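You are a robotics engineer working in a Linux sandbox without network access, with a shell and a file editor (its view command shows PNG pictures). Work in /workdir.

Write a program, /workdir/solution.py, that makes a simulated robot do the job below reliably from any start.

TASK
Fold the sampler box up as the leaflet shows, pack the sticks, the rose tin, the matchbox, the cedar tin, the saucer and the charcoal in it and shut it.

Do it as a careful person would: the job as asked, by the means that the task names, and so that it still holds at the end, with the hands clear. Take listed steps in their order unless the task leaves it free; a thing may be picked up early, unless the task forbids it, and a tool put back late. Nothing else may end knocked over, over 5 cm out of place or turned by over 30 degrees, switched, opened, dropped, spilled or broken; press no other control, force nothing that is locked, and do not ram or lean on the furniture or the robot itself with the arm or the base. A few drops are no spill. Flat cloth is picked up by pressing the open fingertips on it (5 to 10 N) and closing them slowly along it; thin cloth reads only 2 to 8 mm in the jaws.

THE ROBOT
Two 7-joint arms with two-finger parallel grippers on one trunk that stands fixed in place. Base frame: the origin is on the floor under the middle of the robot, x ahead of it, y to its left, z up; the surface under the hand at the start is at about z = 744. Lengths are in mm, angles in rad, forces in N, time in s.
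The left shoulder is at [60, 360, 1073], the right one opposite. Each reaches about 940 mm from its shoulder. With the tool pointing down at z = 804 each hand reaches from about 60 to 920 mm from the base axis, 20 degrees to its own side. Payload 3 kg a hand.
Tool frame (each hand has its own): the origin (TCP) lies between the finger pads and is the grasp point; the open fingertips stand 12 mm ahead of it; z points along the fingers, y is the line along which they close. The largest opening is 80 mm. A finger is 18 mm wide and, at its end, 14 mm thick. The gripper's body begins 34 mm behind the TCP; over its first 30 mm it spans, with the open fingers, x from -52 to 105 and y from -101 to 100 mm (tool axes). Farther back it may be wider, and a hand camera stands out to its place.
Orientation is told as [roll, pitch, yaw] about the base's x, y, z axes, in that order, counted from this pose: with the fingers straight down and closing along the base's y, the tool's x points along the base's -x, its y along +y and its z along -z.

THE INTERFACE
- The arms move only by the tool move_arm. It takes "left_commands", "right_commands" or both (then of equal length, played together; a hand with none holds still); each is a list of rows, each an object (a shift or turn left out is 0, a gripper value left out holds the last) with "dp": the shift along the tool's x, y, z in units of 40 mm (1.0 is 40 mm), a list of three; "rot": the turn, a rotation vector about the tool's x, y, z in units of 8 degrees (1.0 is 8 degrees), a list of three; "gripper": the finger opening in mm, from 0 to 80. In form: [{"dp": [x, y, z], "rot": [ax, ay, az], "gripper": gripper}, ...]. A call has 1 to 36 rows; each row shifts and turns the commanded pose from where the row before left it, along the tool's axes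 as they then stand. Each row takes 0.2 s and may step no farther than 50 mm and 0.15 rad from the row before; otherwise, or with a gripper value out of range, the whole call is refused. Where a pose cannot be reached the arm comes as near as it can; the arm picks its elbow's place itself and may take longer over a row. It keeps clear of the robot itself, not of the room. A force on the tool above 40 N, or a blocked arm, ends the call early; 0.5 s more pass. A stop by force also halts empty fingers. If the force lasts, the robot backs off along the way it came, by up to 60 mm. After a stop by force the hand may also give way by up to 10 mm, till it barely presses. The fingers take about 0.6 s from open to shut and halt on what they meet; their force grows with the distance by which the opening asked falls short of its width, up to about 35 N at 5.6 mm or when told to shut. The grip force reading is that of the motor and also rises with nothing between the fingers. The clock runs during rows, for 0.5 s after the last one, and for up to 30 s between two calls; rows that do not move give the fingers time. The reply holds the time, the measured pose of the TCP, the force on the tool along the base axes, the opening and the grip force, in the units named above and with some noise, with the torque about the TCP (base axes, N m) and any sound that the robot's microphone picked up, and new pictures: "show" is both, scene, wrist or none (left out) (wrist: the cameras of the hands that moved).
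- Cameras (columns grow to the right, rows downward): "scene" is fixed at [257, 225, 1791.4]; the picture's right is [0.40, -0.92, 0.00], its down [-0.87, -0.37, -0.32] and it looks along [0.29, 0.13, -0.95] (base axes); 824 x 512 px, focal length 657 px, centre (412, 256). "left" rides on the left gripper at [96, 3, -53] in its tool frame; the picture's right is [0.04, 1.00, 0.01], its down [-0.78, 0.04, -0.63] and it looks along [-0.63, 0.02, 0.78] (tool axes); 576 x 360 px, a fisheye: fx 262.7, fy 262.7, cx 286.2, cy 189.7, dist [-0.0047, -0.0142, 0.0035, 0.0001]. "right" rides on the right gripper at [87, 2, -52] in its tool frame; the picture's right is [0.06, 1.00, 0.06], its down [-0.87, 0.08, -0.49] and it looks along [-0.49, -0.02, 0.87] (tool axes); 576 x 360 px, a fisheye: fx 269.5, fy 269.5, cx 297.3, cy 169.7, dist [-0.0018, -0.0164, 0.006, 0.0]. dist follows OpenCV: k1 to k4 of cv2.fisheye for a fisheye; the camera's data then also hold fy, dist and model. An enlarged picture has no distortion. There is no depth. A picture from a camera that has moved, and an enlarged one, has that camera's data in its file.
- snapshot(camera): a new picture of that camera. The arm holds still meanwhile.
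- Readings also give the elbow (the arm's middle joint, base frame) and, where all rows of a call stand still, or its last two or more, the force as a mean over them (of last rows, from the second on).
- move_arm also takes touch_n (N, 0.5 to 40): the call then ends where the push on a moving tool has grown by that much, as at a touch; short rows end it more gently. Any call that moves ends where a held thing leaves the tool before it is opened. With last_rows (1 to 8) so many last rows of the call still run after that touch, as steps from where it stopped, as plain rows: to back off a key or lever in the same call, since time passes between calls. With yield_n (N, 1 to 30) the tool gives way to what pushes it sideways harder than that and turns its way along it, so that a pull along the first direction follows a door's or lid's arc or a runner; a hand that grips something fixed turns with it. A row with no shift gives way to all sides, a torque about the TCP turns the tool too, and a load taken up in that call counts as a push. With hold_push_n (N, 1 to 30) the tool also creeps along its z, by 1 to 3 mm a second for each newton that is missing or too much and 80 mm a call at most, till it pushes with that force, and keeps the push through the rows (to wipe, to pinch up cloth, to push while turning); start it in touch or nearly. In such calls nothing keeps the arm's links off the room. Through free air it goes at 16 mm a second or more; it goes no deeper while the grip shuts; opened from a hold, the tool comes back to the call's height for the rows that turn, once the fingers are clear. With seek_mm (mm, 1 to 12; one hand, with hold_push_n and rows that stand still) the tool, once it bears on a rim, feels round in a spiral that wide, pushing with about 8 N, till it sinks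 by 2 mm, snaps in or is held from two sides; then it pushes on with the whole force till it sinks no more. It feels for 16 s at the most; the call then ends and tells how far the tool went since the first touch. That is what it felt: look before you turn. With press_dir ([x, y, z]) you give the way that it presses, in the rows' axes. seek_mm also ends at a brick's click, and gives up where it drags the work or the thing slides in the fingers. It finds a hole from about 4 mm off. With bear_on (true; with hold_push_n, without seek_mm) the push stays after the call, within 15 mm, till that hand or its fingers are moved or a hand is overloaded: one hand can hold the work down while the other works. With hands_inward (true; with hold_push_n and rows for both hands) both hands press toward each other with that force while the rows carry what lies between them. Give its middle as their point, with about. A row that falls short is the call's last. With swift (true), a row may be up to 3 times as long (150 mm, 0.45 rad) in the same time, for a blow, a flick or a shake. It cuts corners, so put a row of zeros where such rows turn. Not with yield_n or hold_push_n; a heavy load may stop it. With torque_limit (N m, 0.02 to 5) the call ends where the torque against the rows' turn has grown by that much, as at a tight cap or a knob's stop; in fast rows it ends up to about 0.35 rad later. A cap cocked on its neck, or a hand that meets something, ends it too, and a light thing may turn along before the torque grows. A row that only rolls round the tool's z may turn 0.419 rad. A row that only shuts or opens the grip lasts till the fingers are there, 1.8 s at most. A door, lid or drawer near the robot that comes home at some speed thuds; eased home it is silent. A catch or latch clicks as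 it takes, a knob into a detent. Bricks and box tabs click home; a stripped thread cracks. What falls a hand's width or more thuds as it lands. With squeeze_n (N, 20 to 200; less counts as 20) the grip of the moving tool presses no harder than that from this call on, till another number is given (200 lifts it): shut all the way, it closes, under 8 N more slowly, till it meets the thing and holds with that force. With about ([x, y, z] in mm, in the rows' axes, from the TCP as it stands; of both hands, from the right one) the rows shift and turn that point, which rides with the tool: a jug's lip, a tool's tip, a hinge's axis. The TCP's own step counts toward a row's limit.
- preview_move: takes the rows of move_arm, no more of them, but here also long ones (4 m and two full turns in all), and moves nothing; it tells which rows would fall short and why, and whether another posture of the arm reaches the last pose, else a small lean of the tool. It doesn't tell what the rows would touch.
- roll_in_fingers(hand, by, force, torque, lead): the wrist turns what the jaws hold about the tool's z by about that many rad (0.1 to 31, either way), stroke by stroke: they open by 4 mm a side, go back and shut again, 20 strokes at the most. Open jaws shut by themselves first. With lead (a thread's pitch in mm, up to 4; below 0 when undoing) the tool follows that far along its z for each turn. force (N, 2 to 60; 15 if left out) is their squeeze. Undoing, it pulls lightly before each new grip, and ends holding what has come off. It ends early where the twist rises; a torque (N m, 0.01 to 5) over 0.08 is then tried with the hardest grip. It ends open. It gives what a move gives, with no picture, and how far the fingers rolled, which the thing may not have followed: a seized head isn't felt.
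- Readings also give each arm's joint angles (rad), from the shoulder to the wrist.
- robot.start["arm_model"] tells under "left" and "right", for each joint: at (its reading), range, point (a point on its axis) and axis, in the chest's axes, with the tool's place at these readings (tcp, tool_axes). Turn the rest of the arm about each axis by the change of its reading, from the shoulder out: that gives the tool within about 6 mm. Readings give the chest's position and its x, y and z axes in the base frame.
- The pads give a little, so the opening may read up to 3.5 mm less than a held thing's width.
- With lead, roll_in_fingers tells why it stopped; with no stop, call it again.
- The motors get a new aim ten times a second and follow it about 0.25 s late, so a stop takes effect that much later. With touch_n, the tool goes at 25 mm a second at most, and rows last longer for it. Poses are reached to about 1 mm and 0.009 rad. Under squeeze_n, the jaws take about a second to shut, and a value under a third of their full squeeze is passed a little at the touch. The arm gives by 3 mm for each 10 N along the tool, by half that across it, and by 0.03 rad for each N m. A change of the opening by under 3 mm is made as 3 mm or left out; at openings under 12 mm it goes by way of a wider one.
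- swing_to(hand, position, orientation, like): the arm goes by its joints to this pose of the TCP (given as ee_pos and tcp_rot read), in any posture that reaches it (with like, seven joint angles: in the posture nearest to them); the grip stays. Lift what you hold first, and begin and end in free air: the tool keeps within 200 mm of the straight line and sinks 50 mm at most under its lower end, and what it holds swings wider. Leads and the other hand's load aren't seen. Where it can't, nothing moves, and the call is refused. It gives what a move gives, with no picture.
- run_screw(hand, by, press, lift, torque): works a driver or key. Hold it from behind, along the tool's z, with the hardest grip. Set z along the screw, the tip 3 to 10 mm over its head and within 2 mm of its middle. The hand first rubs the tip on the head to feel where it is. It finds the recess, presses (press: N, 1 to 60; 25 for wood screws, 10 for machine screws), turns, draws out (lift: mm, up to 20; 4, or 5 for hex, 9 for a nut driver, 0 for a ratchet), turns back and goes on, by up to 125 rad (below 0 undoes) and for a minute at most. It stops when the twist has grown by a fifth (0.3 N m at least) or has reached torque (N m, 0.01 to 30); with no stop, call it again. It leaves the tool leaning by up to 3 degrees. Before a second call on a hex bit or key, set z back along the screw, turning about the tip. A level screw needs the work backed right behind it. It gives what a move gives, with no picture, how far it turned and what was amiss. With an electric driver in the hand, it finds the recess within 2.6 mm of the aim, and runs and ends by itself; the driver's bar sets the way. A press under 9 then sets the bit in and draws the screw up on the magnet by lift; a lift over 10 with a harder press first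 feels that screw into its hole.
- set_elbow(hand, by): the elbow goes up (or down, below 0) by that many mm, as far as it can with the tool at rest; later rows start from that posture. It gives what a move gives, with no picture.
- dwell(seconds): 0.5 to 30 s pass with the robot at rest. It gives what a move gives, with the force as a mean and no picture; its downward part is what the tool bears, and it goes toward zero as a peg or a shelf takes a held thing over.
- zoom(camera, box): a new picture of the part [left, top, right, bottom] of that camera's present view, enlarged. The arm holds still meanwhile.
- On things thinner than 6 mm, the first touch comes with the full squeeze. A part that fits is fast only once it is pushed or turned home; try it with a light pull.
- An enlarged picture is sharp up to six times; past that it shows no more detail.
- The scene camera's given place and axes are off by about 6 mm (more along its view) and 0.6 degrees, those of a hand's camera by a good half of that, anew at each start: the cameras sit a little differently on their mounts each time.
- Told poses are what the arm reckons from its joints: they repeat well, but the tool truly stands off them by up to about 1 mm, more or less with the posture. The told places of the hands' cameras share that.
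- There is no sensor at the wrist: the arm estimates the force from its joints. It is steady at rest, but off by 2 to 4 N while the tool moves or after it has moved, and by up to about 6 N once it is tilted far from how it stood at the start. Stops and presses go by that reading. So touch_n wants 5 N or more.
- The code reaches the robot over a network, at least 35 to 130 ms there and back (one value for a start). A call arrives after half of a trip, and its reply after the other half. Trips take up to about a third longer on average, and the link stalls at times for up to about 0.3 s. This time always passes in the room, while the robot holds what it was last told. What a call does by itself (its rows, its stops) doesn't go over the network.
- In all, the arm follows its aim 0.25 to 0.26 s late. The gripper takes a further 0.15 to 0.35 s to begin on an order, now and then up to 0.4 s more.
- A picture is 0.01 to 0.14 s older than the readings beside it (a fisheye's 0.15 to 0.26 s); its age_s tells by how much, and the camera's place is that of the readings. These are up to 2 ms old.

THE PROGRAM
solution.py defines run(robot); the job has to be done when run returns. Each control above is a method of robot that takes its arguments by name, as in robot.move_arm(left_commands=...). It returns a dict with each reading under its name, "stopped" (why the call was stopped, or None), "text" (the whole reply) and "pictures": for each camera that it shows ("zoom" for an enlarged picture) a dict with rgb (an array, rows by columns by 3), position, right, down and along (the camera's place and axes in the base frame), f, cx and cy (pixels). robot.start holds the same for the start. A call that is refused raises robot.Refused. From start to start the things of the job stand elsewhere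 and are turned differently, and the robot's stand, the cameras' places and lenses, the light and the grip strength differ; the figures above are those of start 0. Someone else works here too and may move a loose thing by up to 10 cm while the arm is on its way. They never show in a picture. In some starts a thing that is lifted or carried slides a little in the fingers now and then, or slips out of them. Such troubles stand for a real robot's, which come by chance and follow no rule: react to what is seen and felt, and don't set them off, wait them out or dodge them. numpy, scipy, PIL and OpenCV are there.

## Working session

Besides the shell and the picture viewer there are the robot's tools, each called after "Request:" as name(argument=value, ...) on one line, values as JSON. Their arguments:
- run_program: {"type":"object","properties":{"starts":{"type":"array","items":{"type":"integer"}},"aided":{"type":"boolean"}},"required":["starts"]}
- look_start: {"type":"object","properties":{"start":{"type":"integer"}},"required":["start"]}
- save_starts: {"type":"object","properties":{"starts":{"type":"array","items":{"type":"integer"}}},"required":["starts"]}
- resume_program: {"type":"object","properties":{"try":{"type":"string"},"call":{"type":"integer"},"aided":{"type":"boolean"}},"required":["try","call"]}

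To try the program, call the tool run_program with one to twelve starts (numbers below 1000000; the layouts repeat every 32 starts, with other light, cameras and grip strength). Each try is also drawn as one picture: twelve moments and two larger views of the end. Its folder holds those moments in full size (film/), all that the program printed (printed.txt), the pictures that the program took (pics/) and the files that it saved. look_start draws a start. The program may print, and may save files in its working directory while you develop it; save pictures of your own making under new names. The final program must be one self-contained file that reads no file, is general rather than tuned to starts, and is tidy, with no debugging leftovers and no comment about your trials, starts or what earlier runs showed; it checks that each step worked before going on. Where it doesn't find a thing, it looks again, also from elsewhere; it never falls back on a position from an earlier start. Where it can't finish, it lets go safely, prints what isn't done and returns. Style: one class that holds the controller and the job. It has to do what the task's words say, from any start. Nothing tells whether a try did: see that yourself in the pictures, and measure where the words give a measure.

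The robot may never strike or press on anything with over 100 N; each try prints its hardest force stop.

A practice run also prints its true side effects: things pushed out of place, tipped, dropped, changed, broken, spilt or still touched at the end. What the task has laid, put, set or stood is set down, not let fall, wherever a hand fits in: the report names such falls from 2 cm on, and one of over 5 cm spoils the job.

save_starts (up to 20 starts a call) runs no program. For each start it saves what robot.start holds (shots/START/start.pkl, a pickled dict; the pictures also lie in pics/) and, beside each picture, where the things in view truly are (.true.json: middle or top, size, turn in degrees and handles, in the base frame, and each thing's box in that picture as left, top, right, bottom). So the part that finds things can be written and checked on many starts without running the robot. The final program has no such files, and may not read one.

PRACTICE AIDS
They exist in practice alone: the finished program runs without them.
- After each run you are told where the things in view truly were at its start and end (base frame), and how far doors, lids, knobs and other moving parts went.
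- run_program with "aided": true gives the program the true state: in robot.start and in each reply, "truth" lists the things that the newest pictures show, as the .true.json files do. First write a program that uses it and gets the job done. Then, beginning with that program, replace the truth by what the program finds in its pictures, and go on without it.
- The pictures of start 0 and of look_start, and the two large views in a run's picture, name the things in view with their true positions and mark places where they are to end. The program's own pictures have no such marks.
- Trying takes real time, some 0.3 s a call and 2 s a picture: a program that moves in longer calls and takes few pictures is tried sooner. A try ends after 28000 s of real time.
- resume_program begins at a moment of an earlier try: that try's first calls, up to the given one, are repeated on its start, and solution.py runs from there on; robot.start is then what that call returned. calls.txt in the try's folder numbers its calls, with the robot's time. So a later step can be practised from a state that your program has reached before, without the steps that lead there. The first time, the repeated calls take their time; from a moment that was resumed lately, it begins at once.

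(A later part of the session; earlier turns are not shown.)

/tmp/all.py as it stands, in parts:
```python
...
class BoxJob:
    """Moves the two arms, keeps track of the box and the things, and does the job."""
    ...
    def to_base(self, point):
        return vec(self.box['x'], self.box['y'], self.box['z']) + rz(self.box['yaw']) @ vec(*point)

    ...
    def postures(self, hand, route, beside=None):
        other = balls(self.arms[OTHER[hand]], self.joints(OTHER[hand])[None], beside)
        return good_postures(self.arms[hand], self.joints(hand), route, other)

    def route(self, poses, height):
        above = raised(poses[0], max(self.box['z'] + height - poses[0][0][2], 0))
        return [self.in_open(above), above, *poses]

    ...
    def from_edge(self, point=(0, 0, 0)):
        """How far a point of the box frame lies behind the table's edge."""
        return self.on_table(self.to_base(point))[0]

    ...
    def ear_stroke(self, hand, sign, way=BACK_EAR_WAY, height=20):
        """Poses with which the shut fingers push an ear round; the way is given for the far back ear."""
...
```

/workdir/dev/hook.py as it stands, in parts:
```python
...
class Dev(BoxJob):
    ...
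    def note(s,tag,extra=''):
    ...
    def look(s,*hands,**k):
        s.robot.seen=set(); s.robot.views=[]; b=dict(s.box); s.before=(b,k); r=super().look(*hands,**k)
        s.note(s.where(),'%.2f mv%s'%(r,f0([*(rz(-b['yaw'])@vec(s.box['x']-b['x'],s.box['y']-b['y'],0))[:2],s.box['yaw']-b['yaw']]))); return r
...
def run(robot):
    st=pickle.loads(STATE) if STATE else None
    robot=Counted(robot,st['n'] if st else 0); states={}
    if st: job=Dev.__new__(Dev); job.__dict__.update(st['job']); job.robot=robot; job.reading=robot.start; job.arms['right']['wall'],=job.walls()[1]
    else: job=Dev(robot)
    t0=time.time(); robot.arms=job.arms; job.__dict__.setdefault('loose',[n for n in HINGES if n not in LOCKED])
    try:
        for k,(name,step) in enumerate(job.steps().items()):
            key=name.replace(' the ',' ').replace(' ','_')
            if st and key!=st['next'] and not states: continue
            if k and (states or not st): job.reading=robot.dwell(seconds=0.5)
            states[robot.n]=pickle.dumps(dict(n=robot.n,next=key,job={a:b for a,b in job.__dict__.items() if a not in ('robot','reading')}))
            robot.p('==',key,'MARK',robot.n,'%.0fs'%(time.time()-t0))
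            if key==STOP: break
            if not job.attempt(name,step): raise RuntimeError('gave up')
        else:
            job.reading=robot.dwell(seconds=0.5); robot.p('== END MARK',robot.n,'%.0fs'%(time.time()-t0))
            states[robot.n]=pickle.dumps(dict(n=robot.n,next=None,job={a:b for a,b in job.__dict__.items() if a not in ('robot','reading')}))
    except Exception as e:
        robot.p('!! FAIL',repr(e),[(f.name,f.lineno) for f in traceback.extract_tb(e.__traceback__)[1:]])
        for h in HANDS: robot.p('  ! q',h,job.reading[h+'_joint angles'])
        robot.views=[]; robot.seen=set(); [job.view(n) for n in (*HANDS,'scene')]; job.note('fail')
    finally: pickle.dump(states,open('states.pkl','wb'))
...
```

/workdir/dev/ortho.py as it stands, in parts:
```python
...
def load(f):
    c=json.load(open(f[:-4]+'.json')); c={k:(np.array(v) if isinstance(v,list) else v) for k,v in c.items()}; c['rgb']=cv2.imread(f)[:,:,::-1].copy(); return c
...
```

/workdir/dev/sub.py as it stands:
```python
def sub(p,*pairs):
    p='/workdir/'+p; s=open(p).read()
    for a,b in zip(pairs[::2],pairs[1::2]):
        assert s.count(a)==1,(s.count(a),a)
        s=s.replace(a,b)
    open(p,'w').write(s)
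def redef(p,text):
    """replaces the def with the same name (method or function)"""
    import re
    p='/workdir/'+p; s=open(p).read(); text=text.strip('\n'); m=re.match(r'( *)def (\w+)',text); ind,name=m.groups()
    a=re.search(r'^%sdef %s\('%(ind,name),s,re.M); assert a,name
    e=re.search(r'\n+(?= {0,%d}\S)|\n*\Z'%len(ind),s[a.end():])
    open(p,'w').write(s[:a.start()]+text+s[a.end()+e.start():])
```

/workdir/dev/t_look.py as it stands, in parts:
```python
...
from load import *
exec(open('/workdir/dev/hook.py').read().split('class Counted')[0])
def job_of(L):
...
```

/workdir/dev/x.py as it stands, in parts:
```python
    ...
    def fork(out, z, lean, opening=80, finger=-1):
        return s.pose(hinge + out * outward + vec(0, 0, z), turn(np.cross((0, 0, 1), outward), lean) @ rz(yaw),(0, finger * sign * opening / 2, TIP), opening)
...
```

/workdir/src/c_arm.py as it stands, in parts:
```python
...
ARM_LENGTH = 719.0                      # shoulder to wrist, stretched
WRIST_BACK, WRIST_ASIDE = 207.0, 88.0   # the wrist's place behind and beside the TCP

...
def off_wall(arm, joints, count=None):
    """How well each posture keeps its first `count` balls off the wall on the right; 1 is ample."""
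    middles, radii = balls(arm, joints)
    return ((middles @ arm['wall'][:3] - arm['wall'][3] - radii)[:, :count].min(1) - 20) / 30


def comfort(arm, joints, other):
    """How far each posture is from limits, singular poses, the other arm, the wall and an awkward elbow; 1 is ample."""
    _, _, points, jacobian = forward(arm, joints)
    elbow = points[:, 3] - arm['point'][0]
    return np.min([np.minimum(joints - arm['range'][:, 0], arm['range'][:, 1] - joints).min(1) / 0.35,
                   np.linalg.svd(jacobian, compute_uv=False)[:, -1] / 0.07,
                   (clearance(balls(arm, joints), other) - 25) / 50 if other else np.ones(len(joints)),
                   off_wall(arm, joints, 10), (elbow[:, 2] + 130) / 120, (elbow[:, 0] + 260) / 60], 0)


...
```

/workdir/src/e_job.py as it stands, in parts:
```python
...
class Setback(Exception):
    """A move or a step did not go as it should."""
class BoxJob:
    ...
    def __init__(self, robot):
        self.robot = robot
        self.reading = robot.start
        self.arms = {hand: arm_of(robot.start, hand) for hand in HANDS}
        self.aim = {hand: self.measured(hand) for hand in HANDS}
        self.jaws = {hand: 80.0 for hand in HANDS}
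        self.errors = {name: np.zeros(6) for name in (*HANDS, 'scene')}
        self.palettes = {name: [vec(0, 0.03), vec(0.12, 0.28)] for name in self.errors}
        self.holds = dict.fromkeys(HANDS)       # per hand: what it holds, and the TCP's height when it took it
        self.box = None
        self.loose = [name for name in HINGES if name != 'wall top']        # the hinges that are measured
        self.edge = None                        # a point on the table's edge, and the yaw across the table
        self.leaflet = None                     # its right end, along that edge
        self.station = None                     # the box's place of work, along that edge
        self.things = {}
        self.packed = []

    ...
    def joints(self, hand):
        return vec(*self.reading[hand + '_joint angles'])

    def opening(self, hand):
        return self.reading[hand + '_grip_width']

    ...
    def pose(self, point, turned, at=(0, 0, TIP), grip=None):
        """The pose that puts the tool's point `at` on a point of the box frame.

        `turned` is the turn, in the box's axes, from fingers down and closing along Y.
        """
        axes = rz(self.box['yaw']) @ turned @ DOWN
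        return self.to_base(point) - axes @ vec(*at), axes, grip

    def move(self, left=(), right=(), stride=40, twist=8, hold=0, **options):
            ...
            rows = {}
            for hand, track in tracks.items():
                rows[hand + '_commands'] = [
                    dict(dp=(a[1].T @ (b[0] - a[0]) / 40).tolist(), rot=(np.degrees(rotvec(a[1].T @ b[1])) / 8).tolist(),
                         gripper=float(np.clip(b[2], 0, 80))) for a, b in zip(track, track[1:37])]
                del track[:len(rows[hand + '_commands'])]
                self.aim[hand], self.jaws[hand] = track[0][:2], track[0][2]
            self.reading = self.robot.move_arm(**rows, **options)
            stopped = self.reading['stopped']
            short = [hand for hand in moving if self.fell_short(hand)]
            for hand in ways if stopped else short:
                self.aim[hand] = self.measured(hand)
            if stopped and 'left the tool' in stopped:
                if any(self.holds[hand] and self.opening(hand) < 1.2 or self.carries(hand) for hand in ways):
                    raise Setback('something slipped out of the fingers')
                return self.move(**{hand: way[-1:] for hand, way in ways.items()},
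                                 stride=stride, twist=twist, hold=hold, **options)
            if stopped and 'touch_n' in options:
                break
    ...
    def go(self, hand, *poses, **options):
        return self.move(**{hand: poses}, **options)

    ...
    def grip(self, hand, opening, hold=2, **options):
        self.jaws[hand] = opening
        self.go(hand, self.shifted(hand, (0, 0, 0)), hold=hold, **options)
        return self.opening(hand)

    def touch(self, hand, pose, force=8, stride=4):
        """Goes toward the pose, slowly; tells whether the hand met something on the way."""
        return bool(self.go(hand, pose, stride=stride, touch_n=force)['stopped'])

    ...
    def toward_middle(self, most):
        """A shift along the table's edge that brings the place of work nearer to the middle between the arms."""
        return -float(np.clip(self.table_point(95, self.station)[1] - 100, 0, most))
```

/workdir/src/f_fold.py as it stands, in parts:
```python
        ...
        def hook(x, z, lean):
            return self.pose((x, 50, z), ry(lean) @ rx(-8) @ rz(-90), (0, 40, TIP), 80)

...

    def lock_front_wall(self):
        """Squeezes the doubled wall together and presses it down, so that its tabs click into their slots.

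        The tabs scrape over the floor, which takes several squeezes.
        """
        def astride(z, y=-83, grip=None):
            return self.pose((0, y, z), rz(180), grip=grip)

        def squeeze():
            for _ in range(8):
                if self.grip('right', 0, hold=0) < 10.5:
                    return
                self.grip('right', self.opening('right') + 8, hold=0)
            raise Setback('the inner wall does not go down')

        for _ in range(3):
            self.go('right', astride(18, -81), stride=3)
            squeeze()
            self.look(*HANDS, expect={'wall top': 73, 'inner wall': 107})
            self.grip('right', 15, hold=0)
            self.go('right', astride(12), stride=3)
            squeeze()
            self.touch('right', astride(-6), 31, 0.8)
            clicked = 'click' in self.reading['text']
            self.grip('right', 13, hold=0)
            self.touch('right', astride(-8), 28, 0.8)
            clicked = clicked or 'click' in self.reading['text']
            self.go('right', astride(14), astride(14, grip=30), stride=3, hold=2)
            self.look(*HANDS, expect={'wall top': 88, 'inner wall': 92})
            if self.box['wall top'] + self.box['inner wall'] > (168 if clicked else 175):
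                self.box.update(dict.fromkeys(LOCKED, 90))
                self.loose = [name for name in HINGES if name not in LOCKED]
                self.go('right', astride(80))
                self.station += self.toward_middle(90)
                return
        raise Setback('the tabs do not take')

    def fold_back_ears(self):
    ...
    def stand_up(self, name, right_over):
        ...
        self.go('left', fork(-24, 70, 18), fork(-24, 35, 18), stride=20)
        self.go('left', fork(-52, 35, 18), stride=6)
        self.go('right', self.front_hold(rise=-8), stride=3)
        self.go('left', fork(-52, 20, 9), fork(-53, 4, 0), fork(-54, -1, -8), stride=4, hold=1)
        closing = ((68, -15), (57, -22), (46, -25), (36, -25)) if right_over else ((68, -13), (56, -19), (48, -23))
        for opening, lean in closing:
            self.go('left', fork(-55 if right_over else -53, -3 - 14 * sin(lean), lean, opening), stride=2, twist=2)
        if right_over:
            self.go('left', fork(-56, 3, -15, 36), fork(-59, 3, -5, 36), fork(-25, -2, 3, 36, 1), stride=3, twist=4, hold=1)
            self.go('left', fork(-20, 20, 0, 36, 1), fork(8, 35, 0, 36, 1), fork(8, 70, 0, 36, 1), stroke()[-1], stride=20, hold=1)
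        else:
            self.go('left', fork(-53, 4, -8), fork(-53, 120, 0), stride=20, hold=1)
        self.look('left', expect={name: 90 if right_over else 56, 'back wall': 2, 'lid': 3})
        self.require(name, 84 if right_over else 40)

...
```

```bash
cd /workdir && : > dev/x.py; dev/py <<'E'
from sub import *
sub('src/c_arm.py',"off_wall(arm, joints, 10), (elbow","off_wall(arm, joints, 10), (ELBOW_BEND - joints[:, 3]) / 0.2,\n                   (elbow",
"WRIST_BACK, WRIST_ASIDE =","ELBOW_BEND = 2.85                       # the bend at which the forearm is too near the shoulder\nWRIST_BACK, WRIST_ASIDE =")
sub('src/e_job.py',"for hand in ways if stopped else short:","for hand in HANDS if stopped else short:")
sub('src/f_fold.py',"""            self.go('left', fork(-56, 3, -15, 36), fork(-59, 3, -5, 36), fork(-25, -2, 3, 36, 1), stride=3, twist=4, hold=1)
""","""            self.go('left', fork(-56, 3, -15, 36), fork(-59, 3, -5, 36), stride=3, twist=4)
            self.go('left', fork(-25, -1, 3, 36, 1), stride=1, twist=1.2, hold=2)
""")
E
sed -n '/== fold_back_ears/,$p' runs/082_start0/log.txt | cut -c1-200 | head -20; grep '! q' runs/082_start0/log.txt; cat dev/t_dry.py
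```

```text
== fold_back_ears MARK 186 337s
    m #187 pinch:4 r[-1 -83 88] F[-1 -1 0] w30.2 c184
    m #188 travel r[-0 -83 88] F[-1 1 2] w30.2 [0.3 1.1 0.9 1.3 -0.9 1.1 -2.4] [325 -196 1170]
    m #189 pinch:5 r[-0 -83 61] F[-1 -0 -0] w33.1 c195
    m #190 pinch:6 r[-0 -83 26] F[1 1 1] w33.1 c187
    m #191 pinch:8 r[-0 -83 26] F[1 1 1] w9.4 c188
    m #192 shift_tray:7 r[-0 -83 26] F[1 1 1] w9.1 c188
    m #193 shift_tray:9 r[-0 -83 26] F[-0 1 0] w9.1 c232
    m #194 shift_tray:10 r[0 -83 26] F[-3 -0 9] w9.1 c231
  L #196 shift_tray:11 0.84 mv[1 1 0] err[-0.6 0.1 -0.8] y-0.0 IW=90(108)
  ! refused swing_to it found no way there; nothing moved
  ! refused swing_to it found no way there; nothing moved
  ! refused swing_to it found no way there; nothing moved
  ! refused swing_to it found no way there; nothing moved
  ! refused swing_to it found no way there; nothing moved
  ! refused swing_to it found no way there; nothing moved
!! SETBACK the left arm has no posture for the next move [('fold_back_ears', 1426), ('sweep_ear', 1321), ('travel', 995)]
  L #205 setback  err[-0.6 0.1 -0.8] y-0.0
    m #206 let_go:9 l[-83 249 164] F[-1 -1 0] w27.8 r[-1 -84 26] F[-2 1 8] w9.4 c238
    m #207 let_go:7 r[-1 -84 26] F[0 0 0] w49.2 c237
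  ! q left [0.88, -0.969, -1.058, 2.594, -0.845, 1.292, -0.56]
  ! q right [0.497, 1.419, 0.831, 0.723, -0.883, 1.237, -2.723]
# kinematic dry run of the job on all layouts
from load import *
import traceback,os
os.makedirs('/tmp/dry',exist_ok=True)
ED=pickle.load(open('/workdir/dev/edges.pkl','rb'))
class Fake:
    class Refused(Exception): pass
    def __init__(s,st):
        s.start=st; s.A={h:arm_of(st,h) for h in HANDS}; s.q={h:s.A[h]['at'][None].copy() for h in HANDS}; s.w={h:80 for h in HANDS}
        s.cmd={h:tuple(x[0] for x in forward(s.A[h],s.q[h])[:2]) for h in HANDS}; s.worst={}; s.tag=''; s.t=0
    def note(s,k,v):
        if v<s.worst.get((s.tag,k),1e9): s.worst[s.tag,k]=v
    def check(s):
        B={h:balls(s.A[h],s.q[h]) for h in HANDS}; s.note('clear',clearance(B['left'],B['right'])[0]-40)
        for h in HANDS:
            q=s.q[h][0]; s.note('lim'+h[0],(np.minimum(q-s.A[h]['range'][:,0],s.A[h]['range'][:,1]-q).min()-.1)*100)
            s.note('wall',off_wall(s.A[h],s.q[h])[0]*30+10); p,R=s.cmd[h]; C=np.array([(x,y,z) for x,y,z in ((30,100,-34),(-30,100,-34),(30,-100,-34),(-30,-100,-34),(-52,0,-36),(112,0,-48),(0,100,-100),(0,-100,-100))])@R.T+p
            X=(C-s.e[0])@rz(s.e[1])[:,0]; Y=(C-s.e[0])@rz(s.e[1])[:,1]; Z=C[:,2]-s.e[0][2]
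            s.note('leaf'+h[0],np.where((Y>s.leaf-4)&(Z<270),(316+.65*Z-X)*.84-5,99).min()); s.note('plat'+h[0],np.hypot(np.maximum(C[:,0]-165,0),np.maximum(C[:,2]-740,0)).min()-10)
    def reply(s,stopped=None):
        r=dict(stopped=stopped,text='')
        for h in HANDS:
            p,R=(x[0] for x in forward(s.A[h],s.q[h])[:2])
            r.update({h+'_ee_pos':p,h+'_tcp_rot':Rotation.from_matrix(R@DOWN).as_euler('xyz'),h+'_wrist_force':(0,0,0),h+'_grip_width':s.w[h],h+'_joint angles':s.q[h][0]})
        return r
    def move_arm(s,**k):
        rows={h:k[h+'_commands'] for h in HANDS if h+'_commands' in k}; s.t+=.6
        for rr in zip(*rows.values()):
            s.t+=.2
            for h,r in zip(rows,rr):
                p,R=s.cmd[h]; s.cmd[h]=(p+R@vec(*r['dp'])*40,R@rotation(np.radians(vec(*r['rot'])*8))); s.w[h]=r['gripper']
                q,m=solve(s.A[h],s.q[h],s.cmd[h],3); s.note('jump'+h[0],(.6-abs(q-s.q[h]).max())*100); s.q[h]=q
            s.check()
        return s.reply()
    def swing_to(s,hand,position,orientation,like):
        s.q[hand]=np.array([like]); s.cmd[hand]=(vec(*position),Rotation.from_euler('xyz',orientation).as_matrix()@DOWN); s.check(); s.t+=2; return s.reply()
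    def set_elbow(s,hand,by):
        s.note('elbow',s.worst.get((s.tag,'elbow'),0)-1); A=s.A[hand]; z=lambda q:forward(A,q)[2][0,3,2]; z0=z(s.q[hand])
        for _ in range(60):
            q=s.q[hand]; n=np.linalg.svd(forward(A,q)[3][0])[2][-1]*.03; q2=max([solve(A,q+k*n,s.cmd[hand],2)[0] for k in (1,-1)],key=z)
            if z(q2)<z(q)+.01 or z(q)>z0+by: break
            s.q[hand]=q2
        return s.reply()
    def dwell(s,seconds): return s.reply()
_gp=good_postures; _cf=comfort; LAST={}
def comfort(arm,joints,other):
    _,_,pt,J=forward(arm,joints); e=pt[:,3]-arm['point'][0]
    LAST['t'].append(np.array([np.minimum(joints-arm['range'][:,0],arm['range'][:,1]-joints).min(1),np.linalg.svd(J,compute_uv=False)[:,-1],clearance(balls(arm,joints),other) if other else 99+0*e[:,0],off_wall(arm,joints)*30+20,e[:,2],LAST['m'][:len(e)]*-1 if len(LAST['m'])==len(e) else 0*e[:,0]])); LAST['q']=joints
    c=_cf(arm,joints,other); LAST['c'].append(c+100*LAST['t'][-1][5]); return c
_so=solve
def solve(*a): r=_so(*a); LAST['m']=r[1]; return r
def good_postures(arm,now,poses,*a):
    LAST.update(t=[],c=[]); r=_gp(arm,now,poses,*a)
    if not r and a and os.environ.get('V'):
        if not LAST['t']: print('   no IK, spare',[round(spare_reach(arm,p)) for p in poses])
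        else: c=np.array(LAST['c']); k=c.min(0).argmax(); print('   lim,sv,clear,wall,ez,miss',np.array(LAST['t'])[:,:,k].min(0).round(3).tolist(),'at',c[:,k].argmin(),'of',len(c),LAST['q'][k],[round(spare_reach(arm,p)) for p in poses])
    return r
import load; load.comfort=comfort; load.solve=solve; load.good_postures=good_postures
class Dry(BoxJob):
    def spot_things(s,names):
        s.park('left'); mid=(s.leaflet-TABLE_END+s.station-150)/2; s.travel('right',s.within_reach('right',(s.table_point(260,mid,290),rz(s.edge[1])@DOWN,None)))
    def look_at(s,h,seen): s.notes.append(h[0].upper()*(h=='left')+seen['name'][:2]); return seen
    def slide_in_hand(s,*a): return np.zeros(3)
    def view(s,*a): return None
    def cameras(s,v): return v
    def tilted_point(s,*a,**k): return 135.5,50,25
    def close_on(s,h,name,*a,**k): s.grip(h,0); s.holds[h]=name,0
    def touch(s,h,pose,force=8,stride=4): s.go(h,pose,stride=stride); return stride<2
    def reach_for(s,thing,places,upright):
        s.eases=[]; r=super().reach_for(thing,places,upright)
        if not r and os.environ.get('V'): g=s.grasps(thing,upright); print('   ',thing['name'],upright,s.on_table(thing['foot']).round()-(0,s.leaflet,0),len(places),len(g),[(a[0][0],*a[1:3]) for a in g[:6]],np.round(s.eases[:12],2).tolist())
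        return r
    eases=[]
    def ease(s,*a): s.eases.append(super().ease(*a)); return s.eases[-1]
    def require(s,*a): pass
    def best_place(s,t):
        b=super().best_place(t); d=s.on_table(vec(b['x'],b['y'],0))[0]; k=b['yaw']-s.edge[1]; n='%.0f'%d+('/%.0f'%k if abs(k)>1 else '')
        s.notes.append('.' if n==getattr(s,'ln',0) else n); s.ln=n; return b
    def look(s,*h,expect=None,**k): s.box.update(expect or {}); return 1
def dry(n):
    st,T=shot(n); f=Fake(st); j=Dry(f); j.box=truebox(T); j.edge=f.e=(ED[n][0]+7*rz(ED[n][1])[:,0],ED[n][1]); o=[]; j.notes=[]
    j.things={k:dict(name=k,size=THINGS[k][0],yaw=T[k]['yaw'],foot=vec(*T[k]['centre'][:2],j.box['z'])) for k in THINGS}; j.edge[0][2]=j.box['z']
    j.leaflet=f.leaf=find_leaflet([mkview(st['pictures'][c],c,j.box) for c in HANDS],j.edge); j.arms['right']['wall'],=j.walls()[1]; f.A=j.arms; j.station=j.on_table(j.to_base((0,0,0)))[1]; j.station+=j.toward_middle(50)
    for h,y,sg in (('left',200,-1),('right',-130,1)): j.travel(h,j.within_reach(h,j.pose((0,y,100),rz(sg*90))))
    go=False
    for f.tag,step in list(j.steps().items())[1:]:
        if f.tag.startswith('pack') and not j.things: j.things=kept
        kept=dict(j.things)
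        if os.environ.get('FROM') and not go:
            if f.tag!=os.environ['FROM']: continue
            go=True; a,b=pickle.load(open('/tmp/dry/%d %s'%(n,f.tag),'rb')); j.__dict__.update(a); f.__dict__.update(b); j.notes=[]; f.worst={}; kept=dict(j.things)
        pickle.dump(({k:v for k,v in j.__dict__.items() if k!='robot'},{k:v for k,v in f.__dict__.items() if k!='start'}),open('/tmp/dry/%d %s'%(n,f.tag),'wb'))
        if f.tag==os.environ.get('TO'): break
        if f.tag.startswith(os.environ.get('SKIP','#')): continue
        try: step()
        except Setback as e: o.append('FAIL %s %s %s'%(f.tag,e,[x.lineno for x in traceback.extract_tb(e.__traceback__)[1:3]])); break
    return '%d %.0fs '%(n,f.t)+' '.join([','.join(j.notes).replace(',.','.')]+o+['%s:%s%.0f'%(a[-9:],b,v) for (a,b),v in f.worst.items() if v<0])
if __name__=='__main__':
    from multiprocessing import Pool
    for l in Pool(2).imap(dry,[int(a) for a in sys.argv[1:]] or range(32)): print(l,flush=True)
```

```bash
cd /workdir && sed -n '/== lock_front/,/== fold_back/p' runs/082_start0/log.txt | cut -c1-170; grep 'travel l' runs/082_start0/log.txt | tail -7 | cut -c1-130; for d in runs/08[12]*; do sed -n '/== lock_front/,/== fold_back/p' $d/log.txt | grep -E 'heard| L ' | sed 's/.*heard/heard/; s/.*err\[[^]]*\] y[^ ]*/L/' | tr '\n' '|'; echo; done
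```

```text
== lock_front_wall MARK 167 302s
    m #168 lock_front_wal:16 r[1 -81 22] F[-1 2 4] w23.5 c179
    m #169 squeeze:2 r[2 -81 22] F[-0 -1 6] w18.5 c184
    m #170 squeeze:4 r[1 -82 21] F[1 0 4] w26.9 c181
    m #171 squeeze:2 r[2 -81 22] F[-2 -2 3] w16.6 c182
    m #172 squeeze:4 r[1 -82 20] F[-2 -1 3] w23.0 c180
    m #173 squeeze:2 r[1 -82 21] F[-1 -1 2] w9.1 c181
  L #175 lock_front_wal:18 0.80 mv[3 1 0] err[0.3 1.1 0.2] y-0.3 WT=73 IW=105(108) NS=89
    m #176 lock_front_wal:19 r[-2 -83 21] F[-0 -0 0] w15.1 c180
    m #177 lock_front_wal:20 r[1 -84 14] F[-2 1 1] w15.1 c178
    m #178 squeeze:2 r[1 -83 14] F[-2 0 1] w9.1 c178
    m #179 lock_front_wal:22 r[2 -83 14] F[-1 -1 2] w9.1 c177
    m #180 lock_front_wal:24 r[1 -84 14] F[-1 -1 -0] w13.2 c178
    m #181 lock_front_wal:25 r[1 -83 8] F[-1 0 1] w13.2 c177
    m #182 lock_front_wal:27 r[-1 -83 14] F[0 1 -1] w30.2 c178
  L #184 lock_front_wal:28 0.80 mv[-0 -0 0] err[0.7 -0.1 -0.8] y-0.4 FW=89 WT=88(70) IW=95(108)
    m #185 lock_front_wal:32 r[-0 -84 80] F[0 -1 -0] w30.2 c185
== fold_back_ears MARK 186 337s
    m #71 travel l[-6 233 270] F[-2 -1 0] w0.0 [0.5 -1.0 -1.1 2.6 -0.9 1.3 -1.1] [-120 546 1272]
    m #78 travel l[90 319 128] F[-2 -1 -1] w79.9 [1.0 -0.6 -1.9 2.4 -0.9 0.7 0.3] [24 565 1325]
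    m #88 travel l[45 68 129] F[-3 -1 1] w0.0 [1.1 -0.8 -1.6 2.7 -1.0 0.7 -0.7] [19 604 1287]
    m #107 travel l[104 50 128] F[-3 0 2] w70.6 [1.5 -0.9 -1.7 2.3 -0.8 1.0 -0.6] [126 623 1256]
    m #210 travel l[-5 227 269] F[-2 -2 0] w27.8 [0.8 -0.9 -1.0 2.6 -0.8 1.3 -0.7] [-38 580 1293]
    m #235 travel l[-2 223 270] F[-1 -2 -1] w79.9 [0.9 -1.0 -1.1 2.6 -0.8 1.3 -0.6] [-36 590 1285]
    m #260 travel l[-0 223 270] F[-2 -0 1] w79.9 [0.9 -1.0 -1.1 2.6 -0.8 1.3 -0.6] [-36 589 1285]
L WT=79(70) IW=97(108) NS=89|heard: click, click']|L WT=94(90) IW=85(90)|
L WT=73(70) IW=101(108)|heard: click, click']|L FW=86(89) WT=88 IW=92|
L WT=55(72) IW=119(108)|heard: click, click']|L WT=101(90) IW=95(89)|

L WT=67(72) IW=111(108) NS=88|heard: click, click']|L WT=90 IW=88(90)|
L FW=98(90) WT=131(70) IW=107|heard: click, click']|L FW=93(89) WT=110(90) IW=94(90)|
L WT=73 IW=105(108) NS=89|L FW=89 WT=88(70) IW=95(108)|
L WT=73(70) IW=107(110) NS=88|heard: click, click']|L WT=88 IW=90|
L FW=89 WT=73(70) IW=104(109) NS=88|heard: click, click']|L WT=88 IW=90|
L WT=73(70) IW=106 NS=87|heard: click, click']|L WT=88 IW=92(90)|

L WT=73(70) IW=105(108) NS=88|heard: click, click']|L WT=88 IW=91|

L WT=73 IW=108 NS=88|heard: click, click']|L WT=88 IW=91|
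L FW=90 WT=73(70) IW=103(108) NS=90(88)|heard: click, click']|L WT=88(90) IW=90|
L FW=90 WT=73 IW=105(107)|heard: click, click']|L WT=88 IW=90|
L WT=73 IW=108 NS=90|heard: click, click']|L WT=88 IW=92(90)|
L WT=73(70) IW=108|heard: click, click']|L WT=88 IW=93(90)|
```

```bash
cd /workdir && sed -n '178,182p' runs/082_start0/calls.txt;  for d in runs/08[12]*; do n=$(grep 'lock_front_wal:22' $d/log.txt | head -1 | sed 's/.*#\([0-9]*\).*/\1/'); [ -z "$n" ] && continue; echo "$d $(sed -n "$((n-1)),$((n+2))p" $d/calls.txt | awk '{if(p)printf "%.1f ",$2-p; p=$2}') $(sed -n '/== lock_front/,/== fold_back/p' $d/log.txt | grep -E 'heard|wal:2[25]' | sed 's/.*heard.*/CLICK/; s/.*wal:2. r//; s/ c[0-9]*$//' | tr '\n' '|')"; done
```

```text
178 249.4 s move_arm
179 254.3 s move_arm
180 255.6 s move_arm
181 261.3 s move_arm
182 263.3 s move_arm
runs/081_start1 4.4 1.2 5.4  [1 -83 11] F[0 -1 2] w9.4|CLICK|[0 -83 6] F[-0 -1 2] w13.3|
runs/081_start13 3.9 1.7 4.8  [1 -83 12] F[-1 -1 -0] w9.2|CLICK|[-0 -83 6] F[-1 -1 3] w13.2|
runs/081_start14 5.2 2.2 1.1  CLICK|[2 -83 7] F[-6 -7 30] w9.5|[1 -82 6] F[1 -1 4] w13.4|
runs/081_start3 3.6 1.3 4.6  CLICK|[1 -83 11] F[-0 -1 2] w9.4|[-0 -82 6] F[0 -0 4] w13.3|
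runs/081_start8 4.2 1.3 5.0  [0 -83 11] F[-0 -0 5] w9.2|CLICK|[1 -82 5] F[0 -0 3] w13.2|
runs/082_start0 4.9 1.3 5.7  [2 -83 14] F[-1 -1 2] w9.1|[1 -83 8] F[-1 0 1] w13.2|
runs/082_start10 3.7 2.1 0.2  CLICK|[0 -83 7] F[1 -0 3] w9.4|[1 -82 6] F[-1 1 1] w13.3|
runs/082_start11 4.4 1.3 4.8  [1 -83 11] F[-1 -0 1] w9.2|CLICK|[1 -82 7] F[-2 -0 3] w13.2|
runs/082_start12 3.9 1.5 4.9  [1 -84 11] F[-1 -2 0] w9.2|CLICK|[1 -83 6] F[1 -1 3] w13.1|
runs/082_start2 4.3 1.3 5.2  [0 -83 11] F[2 -0 1] w9.2|CLICK|[0 -82 6] F[1 -0 1] w13.2|
runs/082_start4 5.3 2.4 1.3  CLICK|[3 -83 7] F[-7 -3 28] w9.5|[4 -82 5] F[-5 -1 26] w13.2|
runs/082_start5 4.2 1.4 4.8  [1 -83 11] F[-1 -1 4] w9.2|CLICK|[1 -82 7] F[2 -1 3] w13.2|
runs/082_start6 3.5 1.3 4.9  [-0 -83 12] F[3 -3 3] w9.2|CLICK|[1 -82 6] F[4 -3 4] w13.2|
runs/082_start7 4.6 1.3 5.2  [1 -83 12] F[1 -0 2] w9.3|CLICK|[1 -82 6] F[0 -1 3] w13.3|
runs/082_start9 4.2 1.3 4.3  CLICK|[1 -83 9] F[-0 -1 1] w9.4|[0 -83 6] F[-0 -1 5] w13.3|
```

```bash
cd /workdir && dev/py <<'E'
from load import *
np.set_printoptions(precision=2)
S=pickle.load(open('/workdir/runs/082_start0/states.pkl','rb')); st=pickle.loads(S[186]); j=BoxJob.__new__(BoxJob); j.__dict__.update(st['job'])
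j.box=pickle.load(open(sorted(glob.glob('/workdir/runs/082_start0/look*.pkl'))[-1],'rb'))['box']
j.reading={'left_joint angles':[0.88, -0.969, -1.058, 2.594, -0.845, 1.292, -0.56],'right_joint angles':[0.497, 1.419, 0.831, 0.723, -0.883, 1.237, -2.723]}
import load; load.ELBOW_BEND=9
P=j.ear_stroke('left',-1); R=j.route(P,90); print(R[0][0],j.from_edge(),j.box['yaw']-j.edge[1],j.to_base((0,0,0)))
for q,w in j.postures('left',R): print(q,round(w,2))
E
sed -n '/== fold_back_ears/,$p' runs/082_start0/log.txt | grep refused | sort | uniq -c;  grep -c refused runs/08[12]*/log.txt | tr '\n' ' '
```

```text
[387.96 320.29 835.89] 146.21726916270742 0.2275677727956591 [555.87 286.12 744.3 ]
[ 1.38 -0.63 -1.78  2.88 -1.41  0.36 -0.01] 0.44
[-1.75  0.6   1.35  2.89 -1.39  0.33 -0.02] 0.43
[-1.82  0.83  1.37  2.87 -1.52  0.55  0.02] 0.46
[-1.85  0.96  1.38  2.87 -1.58  0.67  0.02] 0.47
     20   ! refused swing_to it found no way there; nothing moved
runs/081_start1/log.txt:0 runs/081_start13/log.txt:0 runs/081_start14/log.txt:0 runs/081_start22/log.txt:0 runs/081_start3/log.txt:0 runs/081_start8/log.txt:0 runs/082_start0/log.txt:20 runs/082_start10/log.txt:2 runs/082_start11/log.txt:0 runs/082_start12/log.txt:0 runs/082_start15/log.txt:0 runs/082_start2/log.txt:0 runs/082_start22/log.txt:0 runs/082_start4/log.txt:0 runs/082_start5/log.txt:0 runs/082_start6/log.txt:0 runs/082_start7/log.txt:0 runs/082_start9/log.txt:0 
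```

```bash
cd /workdir && dev/py <<'E'
from sub import *
redef('src/f_fold.py','''
    def lock_front_wall(self):
        """Squeezes the doubled wall together and presses it down, so that its tabs click into their slots.

        The tabs scrape over the floor, which takes several squeezes.
        """
        def astride(z, y=-83, grip=None):
            return self.pose((0, y, z), rz(180), grip=grip)

        def squeeze():
            for _ in range(8):
                if self.grip('right', 0, hold=0) < 10.5:
                    return
                self.grip('right', self.opening('right') + 8, hold=0)
            raise Setback('the inner wall does not go down')

        for force, stride in ((33, 0.8), (38, 1.2), (38, 2.5)):
            self.go('right', astride(18, -81), stride=3)
            squeeze()
            self.look(*HANDS, expect={'wall top': 71, 'inner wall': 108})
            self.grip('right', 15, hold=0)
            self.go('right', astride(12), stride=3)
            squeeze()
            self.touch('right', astride(-14), force - 2, stride)
            self.grip('right', 13, hold=0)
            if self.clicks < 2:
                self.touch('right', astride(-18), force, stride)
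            self.go('right', astride(14), astride(14, grip=30 if self.clicks >= 2 else 15), stride=3, hold=2)
            if self.clicks >= 2:
                break
        else:
            raise Setback('the tabs do not take')
        self.loose = [name for name in HINGES if name not in LOCKED]
        self.go('right', astride(80), hold=1)
        self.look(*HANDS, expect=dict.fromkeys(LOCKED, 90))
        self.station += self.toward_middle(90)
''')
sub('src/e_job.py',"            stopped = self.reading['stopped']\n","            self.clicks += self.reading['text'].count('click')\n            stopped = self.reading['stopped']\n",
"        self.things = {}\n","        self.clicks = 0                         # how many tabs have been heard to go home\n        self.things = {}\n")
sub('dev/t_dry.py',"s.go(h,pose,stride=stride); return stride<2","s.go(h,pose,stride=stride); s.clicks+=2*(force>25); return stride<2",
"            s.note('wall',","            s.note('bend'+h[0],(2.79-q[3])*100); s.note('wall',")
sub('dev/hook.py',"job.__dict__.setdefault('loose',","job.__dict__.setdefault('clicks',0); job.__dict__.setdefault('loose',")
E
(cd dev; OMP_NUM_THREADS=1 python3 -u t_dry.py > /tmp/dry.txt 2>&1 &) ; for s in 4 11; do echo "### $s"; sed -n '/== pack_rose/,$p' runs/082_start$s/log.txt | cut -c1-170 | head -14; done; echo; sed -n '/== pack_rose/,$p' runs/082_start5/log.txt | cut -c1-170 | head -24; grep ' S #' runs/082_start*/log.txt | sed 's/runs.082_start//; s/.log.txt//; s/ [-0-9.]*\]/]/g' | cut -c1-170
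```

```text
### 4
== pack_rose_tin MARK 352 638s
    m #353 travel r[155 -319 98] F[-1 1 0] w29.2 [-0.3 1.2 0.8 1.2 -0.8 0.8 0.0] [377 -392 1146]
    m #354 reach_for:23 r[155 -321 93] F[-2 1 1] w72.1 c633
  A #355 r ros[-18.3 -5.4 -0.7] mv20
    m #356 reach_for:22 r[155 -321 98] F[-1 0 -0] w72.1 c632
    m #357 travel r[164 -302 99] F[-1 0 0] w72.1 [-0.2 1.1 0.8 1.2 -1.1 0.8 -2.3] [376 -379 1154]
    m #358 reach_for:23 r[164 -301 90] F[-1 0 2] w72.1 c610
  A #359 r ros[0.4 0.1 -0.7] mv19
    m #360 reach_for:22 r[164 -301 99] F[-0 1 -0] w72.1 c608
    m #361 travel r[156 -320 99] F[-1 -1 0] w72.1 [-0.3 1.2 0.8 1.2 -0.8 0.8 0.0] [377 -389 1147]
    m #362 reach_for:23 r[156 -320 93] F[-1 0 1] w72.1 c631
  A #363 r ros[-18.0 -5.8 -0.7] mv19
    m #364 reach_for:22 r[156 -320 98] F[-0 0 0] w72.1 c632
    m #365 travel r[164 -301 99] F[0 -0 0] w72.1 [-0.2 1.1 0.7 1.2 -1.1 0.7 -2.3] [375 -377 1156]
### 11
== pack_rose_tin MARK 376 701s
!! SETBACK no hand can bring the rose tin into the box [('pack', 1741)]
  L #379 setback  err[0.1 -1.2 0.1] y-0.1
    m #380 let_go:9 r[-2 61 147] F[0 -0 -0] w29.0 c362
    m #381 review:5 l[-135 570 258] F[-1 -1 0] w79.6 c359
    m #382 travel l[-20 230 270] F[1 1 1] w79.6 [-1.3 1.0 1.8 2.3 -1.0 1.3 -0.5] [213 574 1266]
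    m #383 review:5 r[-1 61 258] F[-0 -2 1] w29.0 c98
    m #384 travel r[-20 -110 271] F[-1 0 1] w29.0 [-0.5 0.0 0.9 2.2 -0.0 0.9 -1.1] [147 -330 1386]
    m #385 review:6 l[-20 230 270] F[-0 1 1] w79.6 r[-19 -110 270] F[-0 -0 1] w79.6 c223
  L #387 review:7 0.82 mv[0 -1 0] err[-0.0 -0.1 0.1] y-0.2
!! SETBACK no hand can bring the rose tin into the box [('pack', 1741)]
  L #390 setback  err[-0.0 -0.1 0.1] y-0.2
!! FAIL RuntimeError('dev stop') [('attempt', 1847), ('report', 1973)]
  ! q left [-1.262, 0.969, 1.784, 2.272, -0.974, 1.335, -0.513]

== pack_rose_tin MARK 327 595s
    m #329 reach_for:22 r[256 -305 99] F[-0 0 1] w29.1 c614
    m #329 travel r[256 -305 99] F[-0 0 1] w29.1 [0.3 1.0 -0.3 1.2 0.8 0.7 2.0] [362 -304 1183]
    m #330 reach_for:23 r[256 -306 89] F[1 -1 2] w72.0 c614
  A #331 r ros[-0.4 -1.2 -0.2] mv3
    m #332 carry:15 r[288 -283 32] F[1 -1 3] w72.0 c624
    m #333 carry:16 r[288 -282 7] F[1 -2 0] w72.0 c625
    m #334 carry:18 r[288 -282 7] F[1 -2 0] w47.6 c625
    m #336 carry:23 r[287 -282 41] F[1 -1 2] w47.6 c623
  H #337 [-0.0 -0.0 0.0] ros[-1.0 -0.7 0.6] w47.6
    m #338 carry:25 r[125 -199 41] F[1 -1 2] w47.6 c571
  H #339 [-0.0 -0.0 0.0] ros[-1.7 -1.2 0.0] w47.6
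    m #340 set_down:3 r[125 -199 38] F[0 -1 6] w47.6 c572
    m #341 set_down:4 r[126 -198 38] F[-1 -2 4] w47.6 c571
!! SETBACK the rose tin does not come down in its place [('pack', 1739), ('carry', 1682), ('set_down', 1691)]
  L #344 setback  err[35.9 -81.1 0.3] y-23.8
    m #345 let_go:6 r[125 -199 37] F[0 -2 2] w47.6 c572
    m #346 let_go:7 r[125 -198 38] F[0 -2 2] w53.6 c572
    m #347 let_go:9 r[110 -210 78] F[1 -1 3] w53.6 c576
    m #348 review:5 l[-102 575 258] F[1 3 -0] w79.5 c577
    m #349 travel l[-20 230 270] F[2 2 1] w79.5 [-1.3 1.0 1.8 2.3 -0.9 1.4 -0.4] [206 575 1271]
    m #350 review:5 r[110 -208 260] F[0 -0 2] w53.6 c283
    m #351 travel r[-20 -110 270] F[-0 -3 -0] w53.6 [-0.5 0.1 1.0 2.1 -0.1 1.0 -1.2] [173 -345 1379]
    m #352 review:6 l[-20 230 270] F[2 2 1] w79.5 r[-20 -110 270] F[-0 -3 0] w79.6 c219
0:  S #30 sti[-0.2 0.7]y-0 ros[1.1 0.6] mat[1.6 2.0]y-0 ced[-0.2 0.1] sau[1.3 3.2] cha[0.3 1.1]y-0
10:  S #33 sti[0.1 0.1]y0 ros[1.4 0.9] mat[-1.6 0.9]y0 ced[0.4 0.7] sau[-0.1 0.9] cha[0.6 2.1]y1
10:  S #273 sti[0.8 -0.9]y0 ros[1.5 0.5] mat[-1.8 1.2]y0 ced[1.0 0.7] sau[0.6 0.6] cha[0.8 1.7]y1
10:  S #386 ced[0.6 0.0] sau[-1.1 0.8] cha[1.1 1.7]y1
10:  S #473 cha[0.7 1.7]y-1
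11:  S #33 sti[0.1 -0.2]y0 ros[0.5 -0.5] mat[-0.2 1.5]y-1 ced[-0.8 1.4] sau[-2.2 1.1] cha[-0.8 0.5]y1
11:  S #355 sti[-5.2 -1.5]y-1 ros[-1.0 -0.7] mat[0.6 1.5]y-1 ced[-1.7 1.5] sau[-1.7 1.6] cha[-1.0 -2.4]y-0
12:  S #33 sti[1.1 2.5]y1 ros[1.1 1.8] mat[-1.2 1.1]y1 ced[1.1 -1.8] sau[1.1 1.8] cha[1.5 2.6]y1
12:  S #296 sti[0.9 1.0]y1 ros[0.9 -0.6] mat[-0.2 1.2]y1 ced[-0.3 -1.3] sau[0.1 -0.2] cha[1.3 0.8]y1
15:  S #33 sti[0.5 1.1]y-0 ros[1.0 0.8] mat[1.4 1.3]y-0 ced[-1.4 0.9] sau[0.8 3.2] cha[0.5 0.5]y0
2:  S #36 sti[-0.2 -0.6]y-1 ros[2.0 0.0] mat[1.3 1.1]y1 ced[-1.6 -0.8] sau[-1.5 1.4] cha[2.0 0.0]y1
2:  S #308 sti[-0.7 -1.5]y-1 ros[1.6 0.6] mat[1.0 1.3]y0 ced[-1.5 -0.2] sau[-2.1 0.6] cha[1.9 0.2]y1
22:  S #33 sti[-0.0 -1.3]y0 ros[-18.8 -1.1] mat[1.9 -0.8]y1 ced[1.8 -0.3] sau[1.5 2.2] cha[0.9 0.2]y0
4:  S #33 sti[0.7 -0.2]y-0 ros[1.3 -0.5] mat[0.1 0.1]y0 ced[1.7 0.4] sau[-0.1 2.0] cha[0.7 1.3]y0
4:  S #331 sti[0.6 -0.3]y-0 ros[1.0 -0.1] mat[0.0 1.5]y-0 ced[0.4 1.4] sau[0.2 0.4] cha[0.6 1.0]y0
5:  S #36 sti[0.3 -1.5]y-0 ros[1.5 0.2] mat[2.0 0.9]y0 ced[-0.0 0.8] sau[0.0 1.7] cha[0.9 -0.3]y0
5:  S #306 sti[0.0 -1.2]y-0 ros[1.9 0.2] mat[2.3 0.8]y1 ced[1.0 1.4] sau[0.4 1.4] cha[0.8 -0.6]y1
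5:  S #372 mat[2.0 0.8]y0 ced[0.6 1.8] cha[0.8 -0.6]y0
5:  S #399 mat[2.6 -0.3]y1 ced[0.9 1.4] sau[34.4 -302.1] cha[1.1 -0.7]y-0
5:  S #426 mat[2.3 0.1]y0 ced[0.9 1.7] sau[34.7 -302.2] cha[0.9 -0.3]y0
6:  S #36 sti[-11.7 0.7]y1 ros[1.8 -0.7] mat[-0.8 -1.2]y0 ced[3.3 -1.2] sau[-0.1 0.9] cha[0.5 0.3]y-1
6:  S #286 sti[-11.7 -1.3]y0 ros[1.9 -0.4] mat[0.2 -0.0]y0 ced[3.4 -0.0] sau[-0.3 0.9] cha[0.9 -0.2]y-1
7:  S #33 sti[0.3 1.2]y0 ros[-0.4 -0.4] mat[0.1 0.2]y0 ced[-0.0 -0.1] sau[-1.8 0.7] cha[0.5 0.4]y-1
7:  S #333 sti[-0.5 -0.3]y0 ros[0.3 -0.1] mat[0.3 0.0]y-1 ced[0.2 0.3] sau[0.7 0.8] cha[-0.3 0.7]y-0
9:  S #33 sti[-0.8 1.6]y0 ros[0.9 -0.3] mat[-0.2 2.9]y0 ced[-1.6 0.4] sau[-1.9 0.2] cha[-0.5 0.6]y1
```

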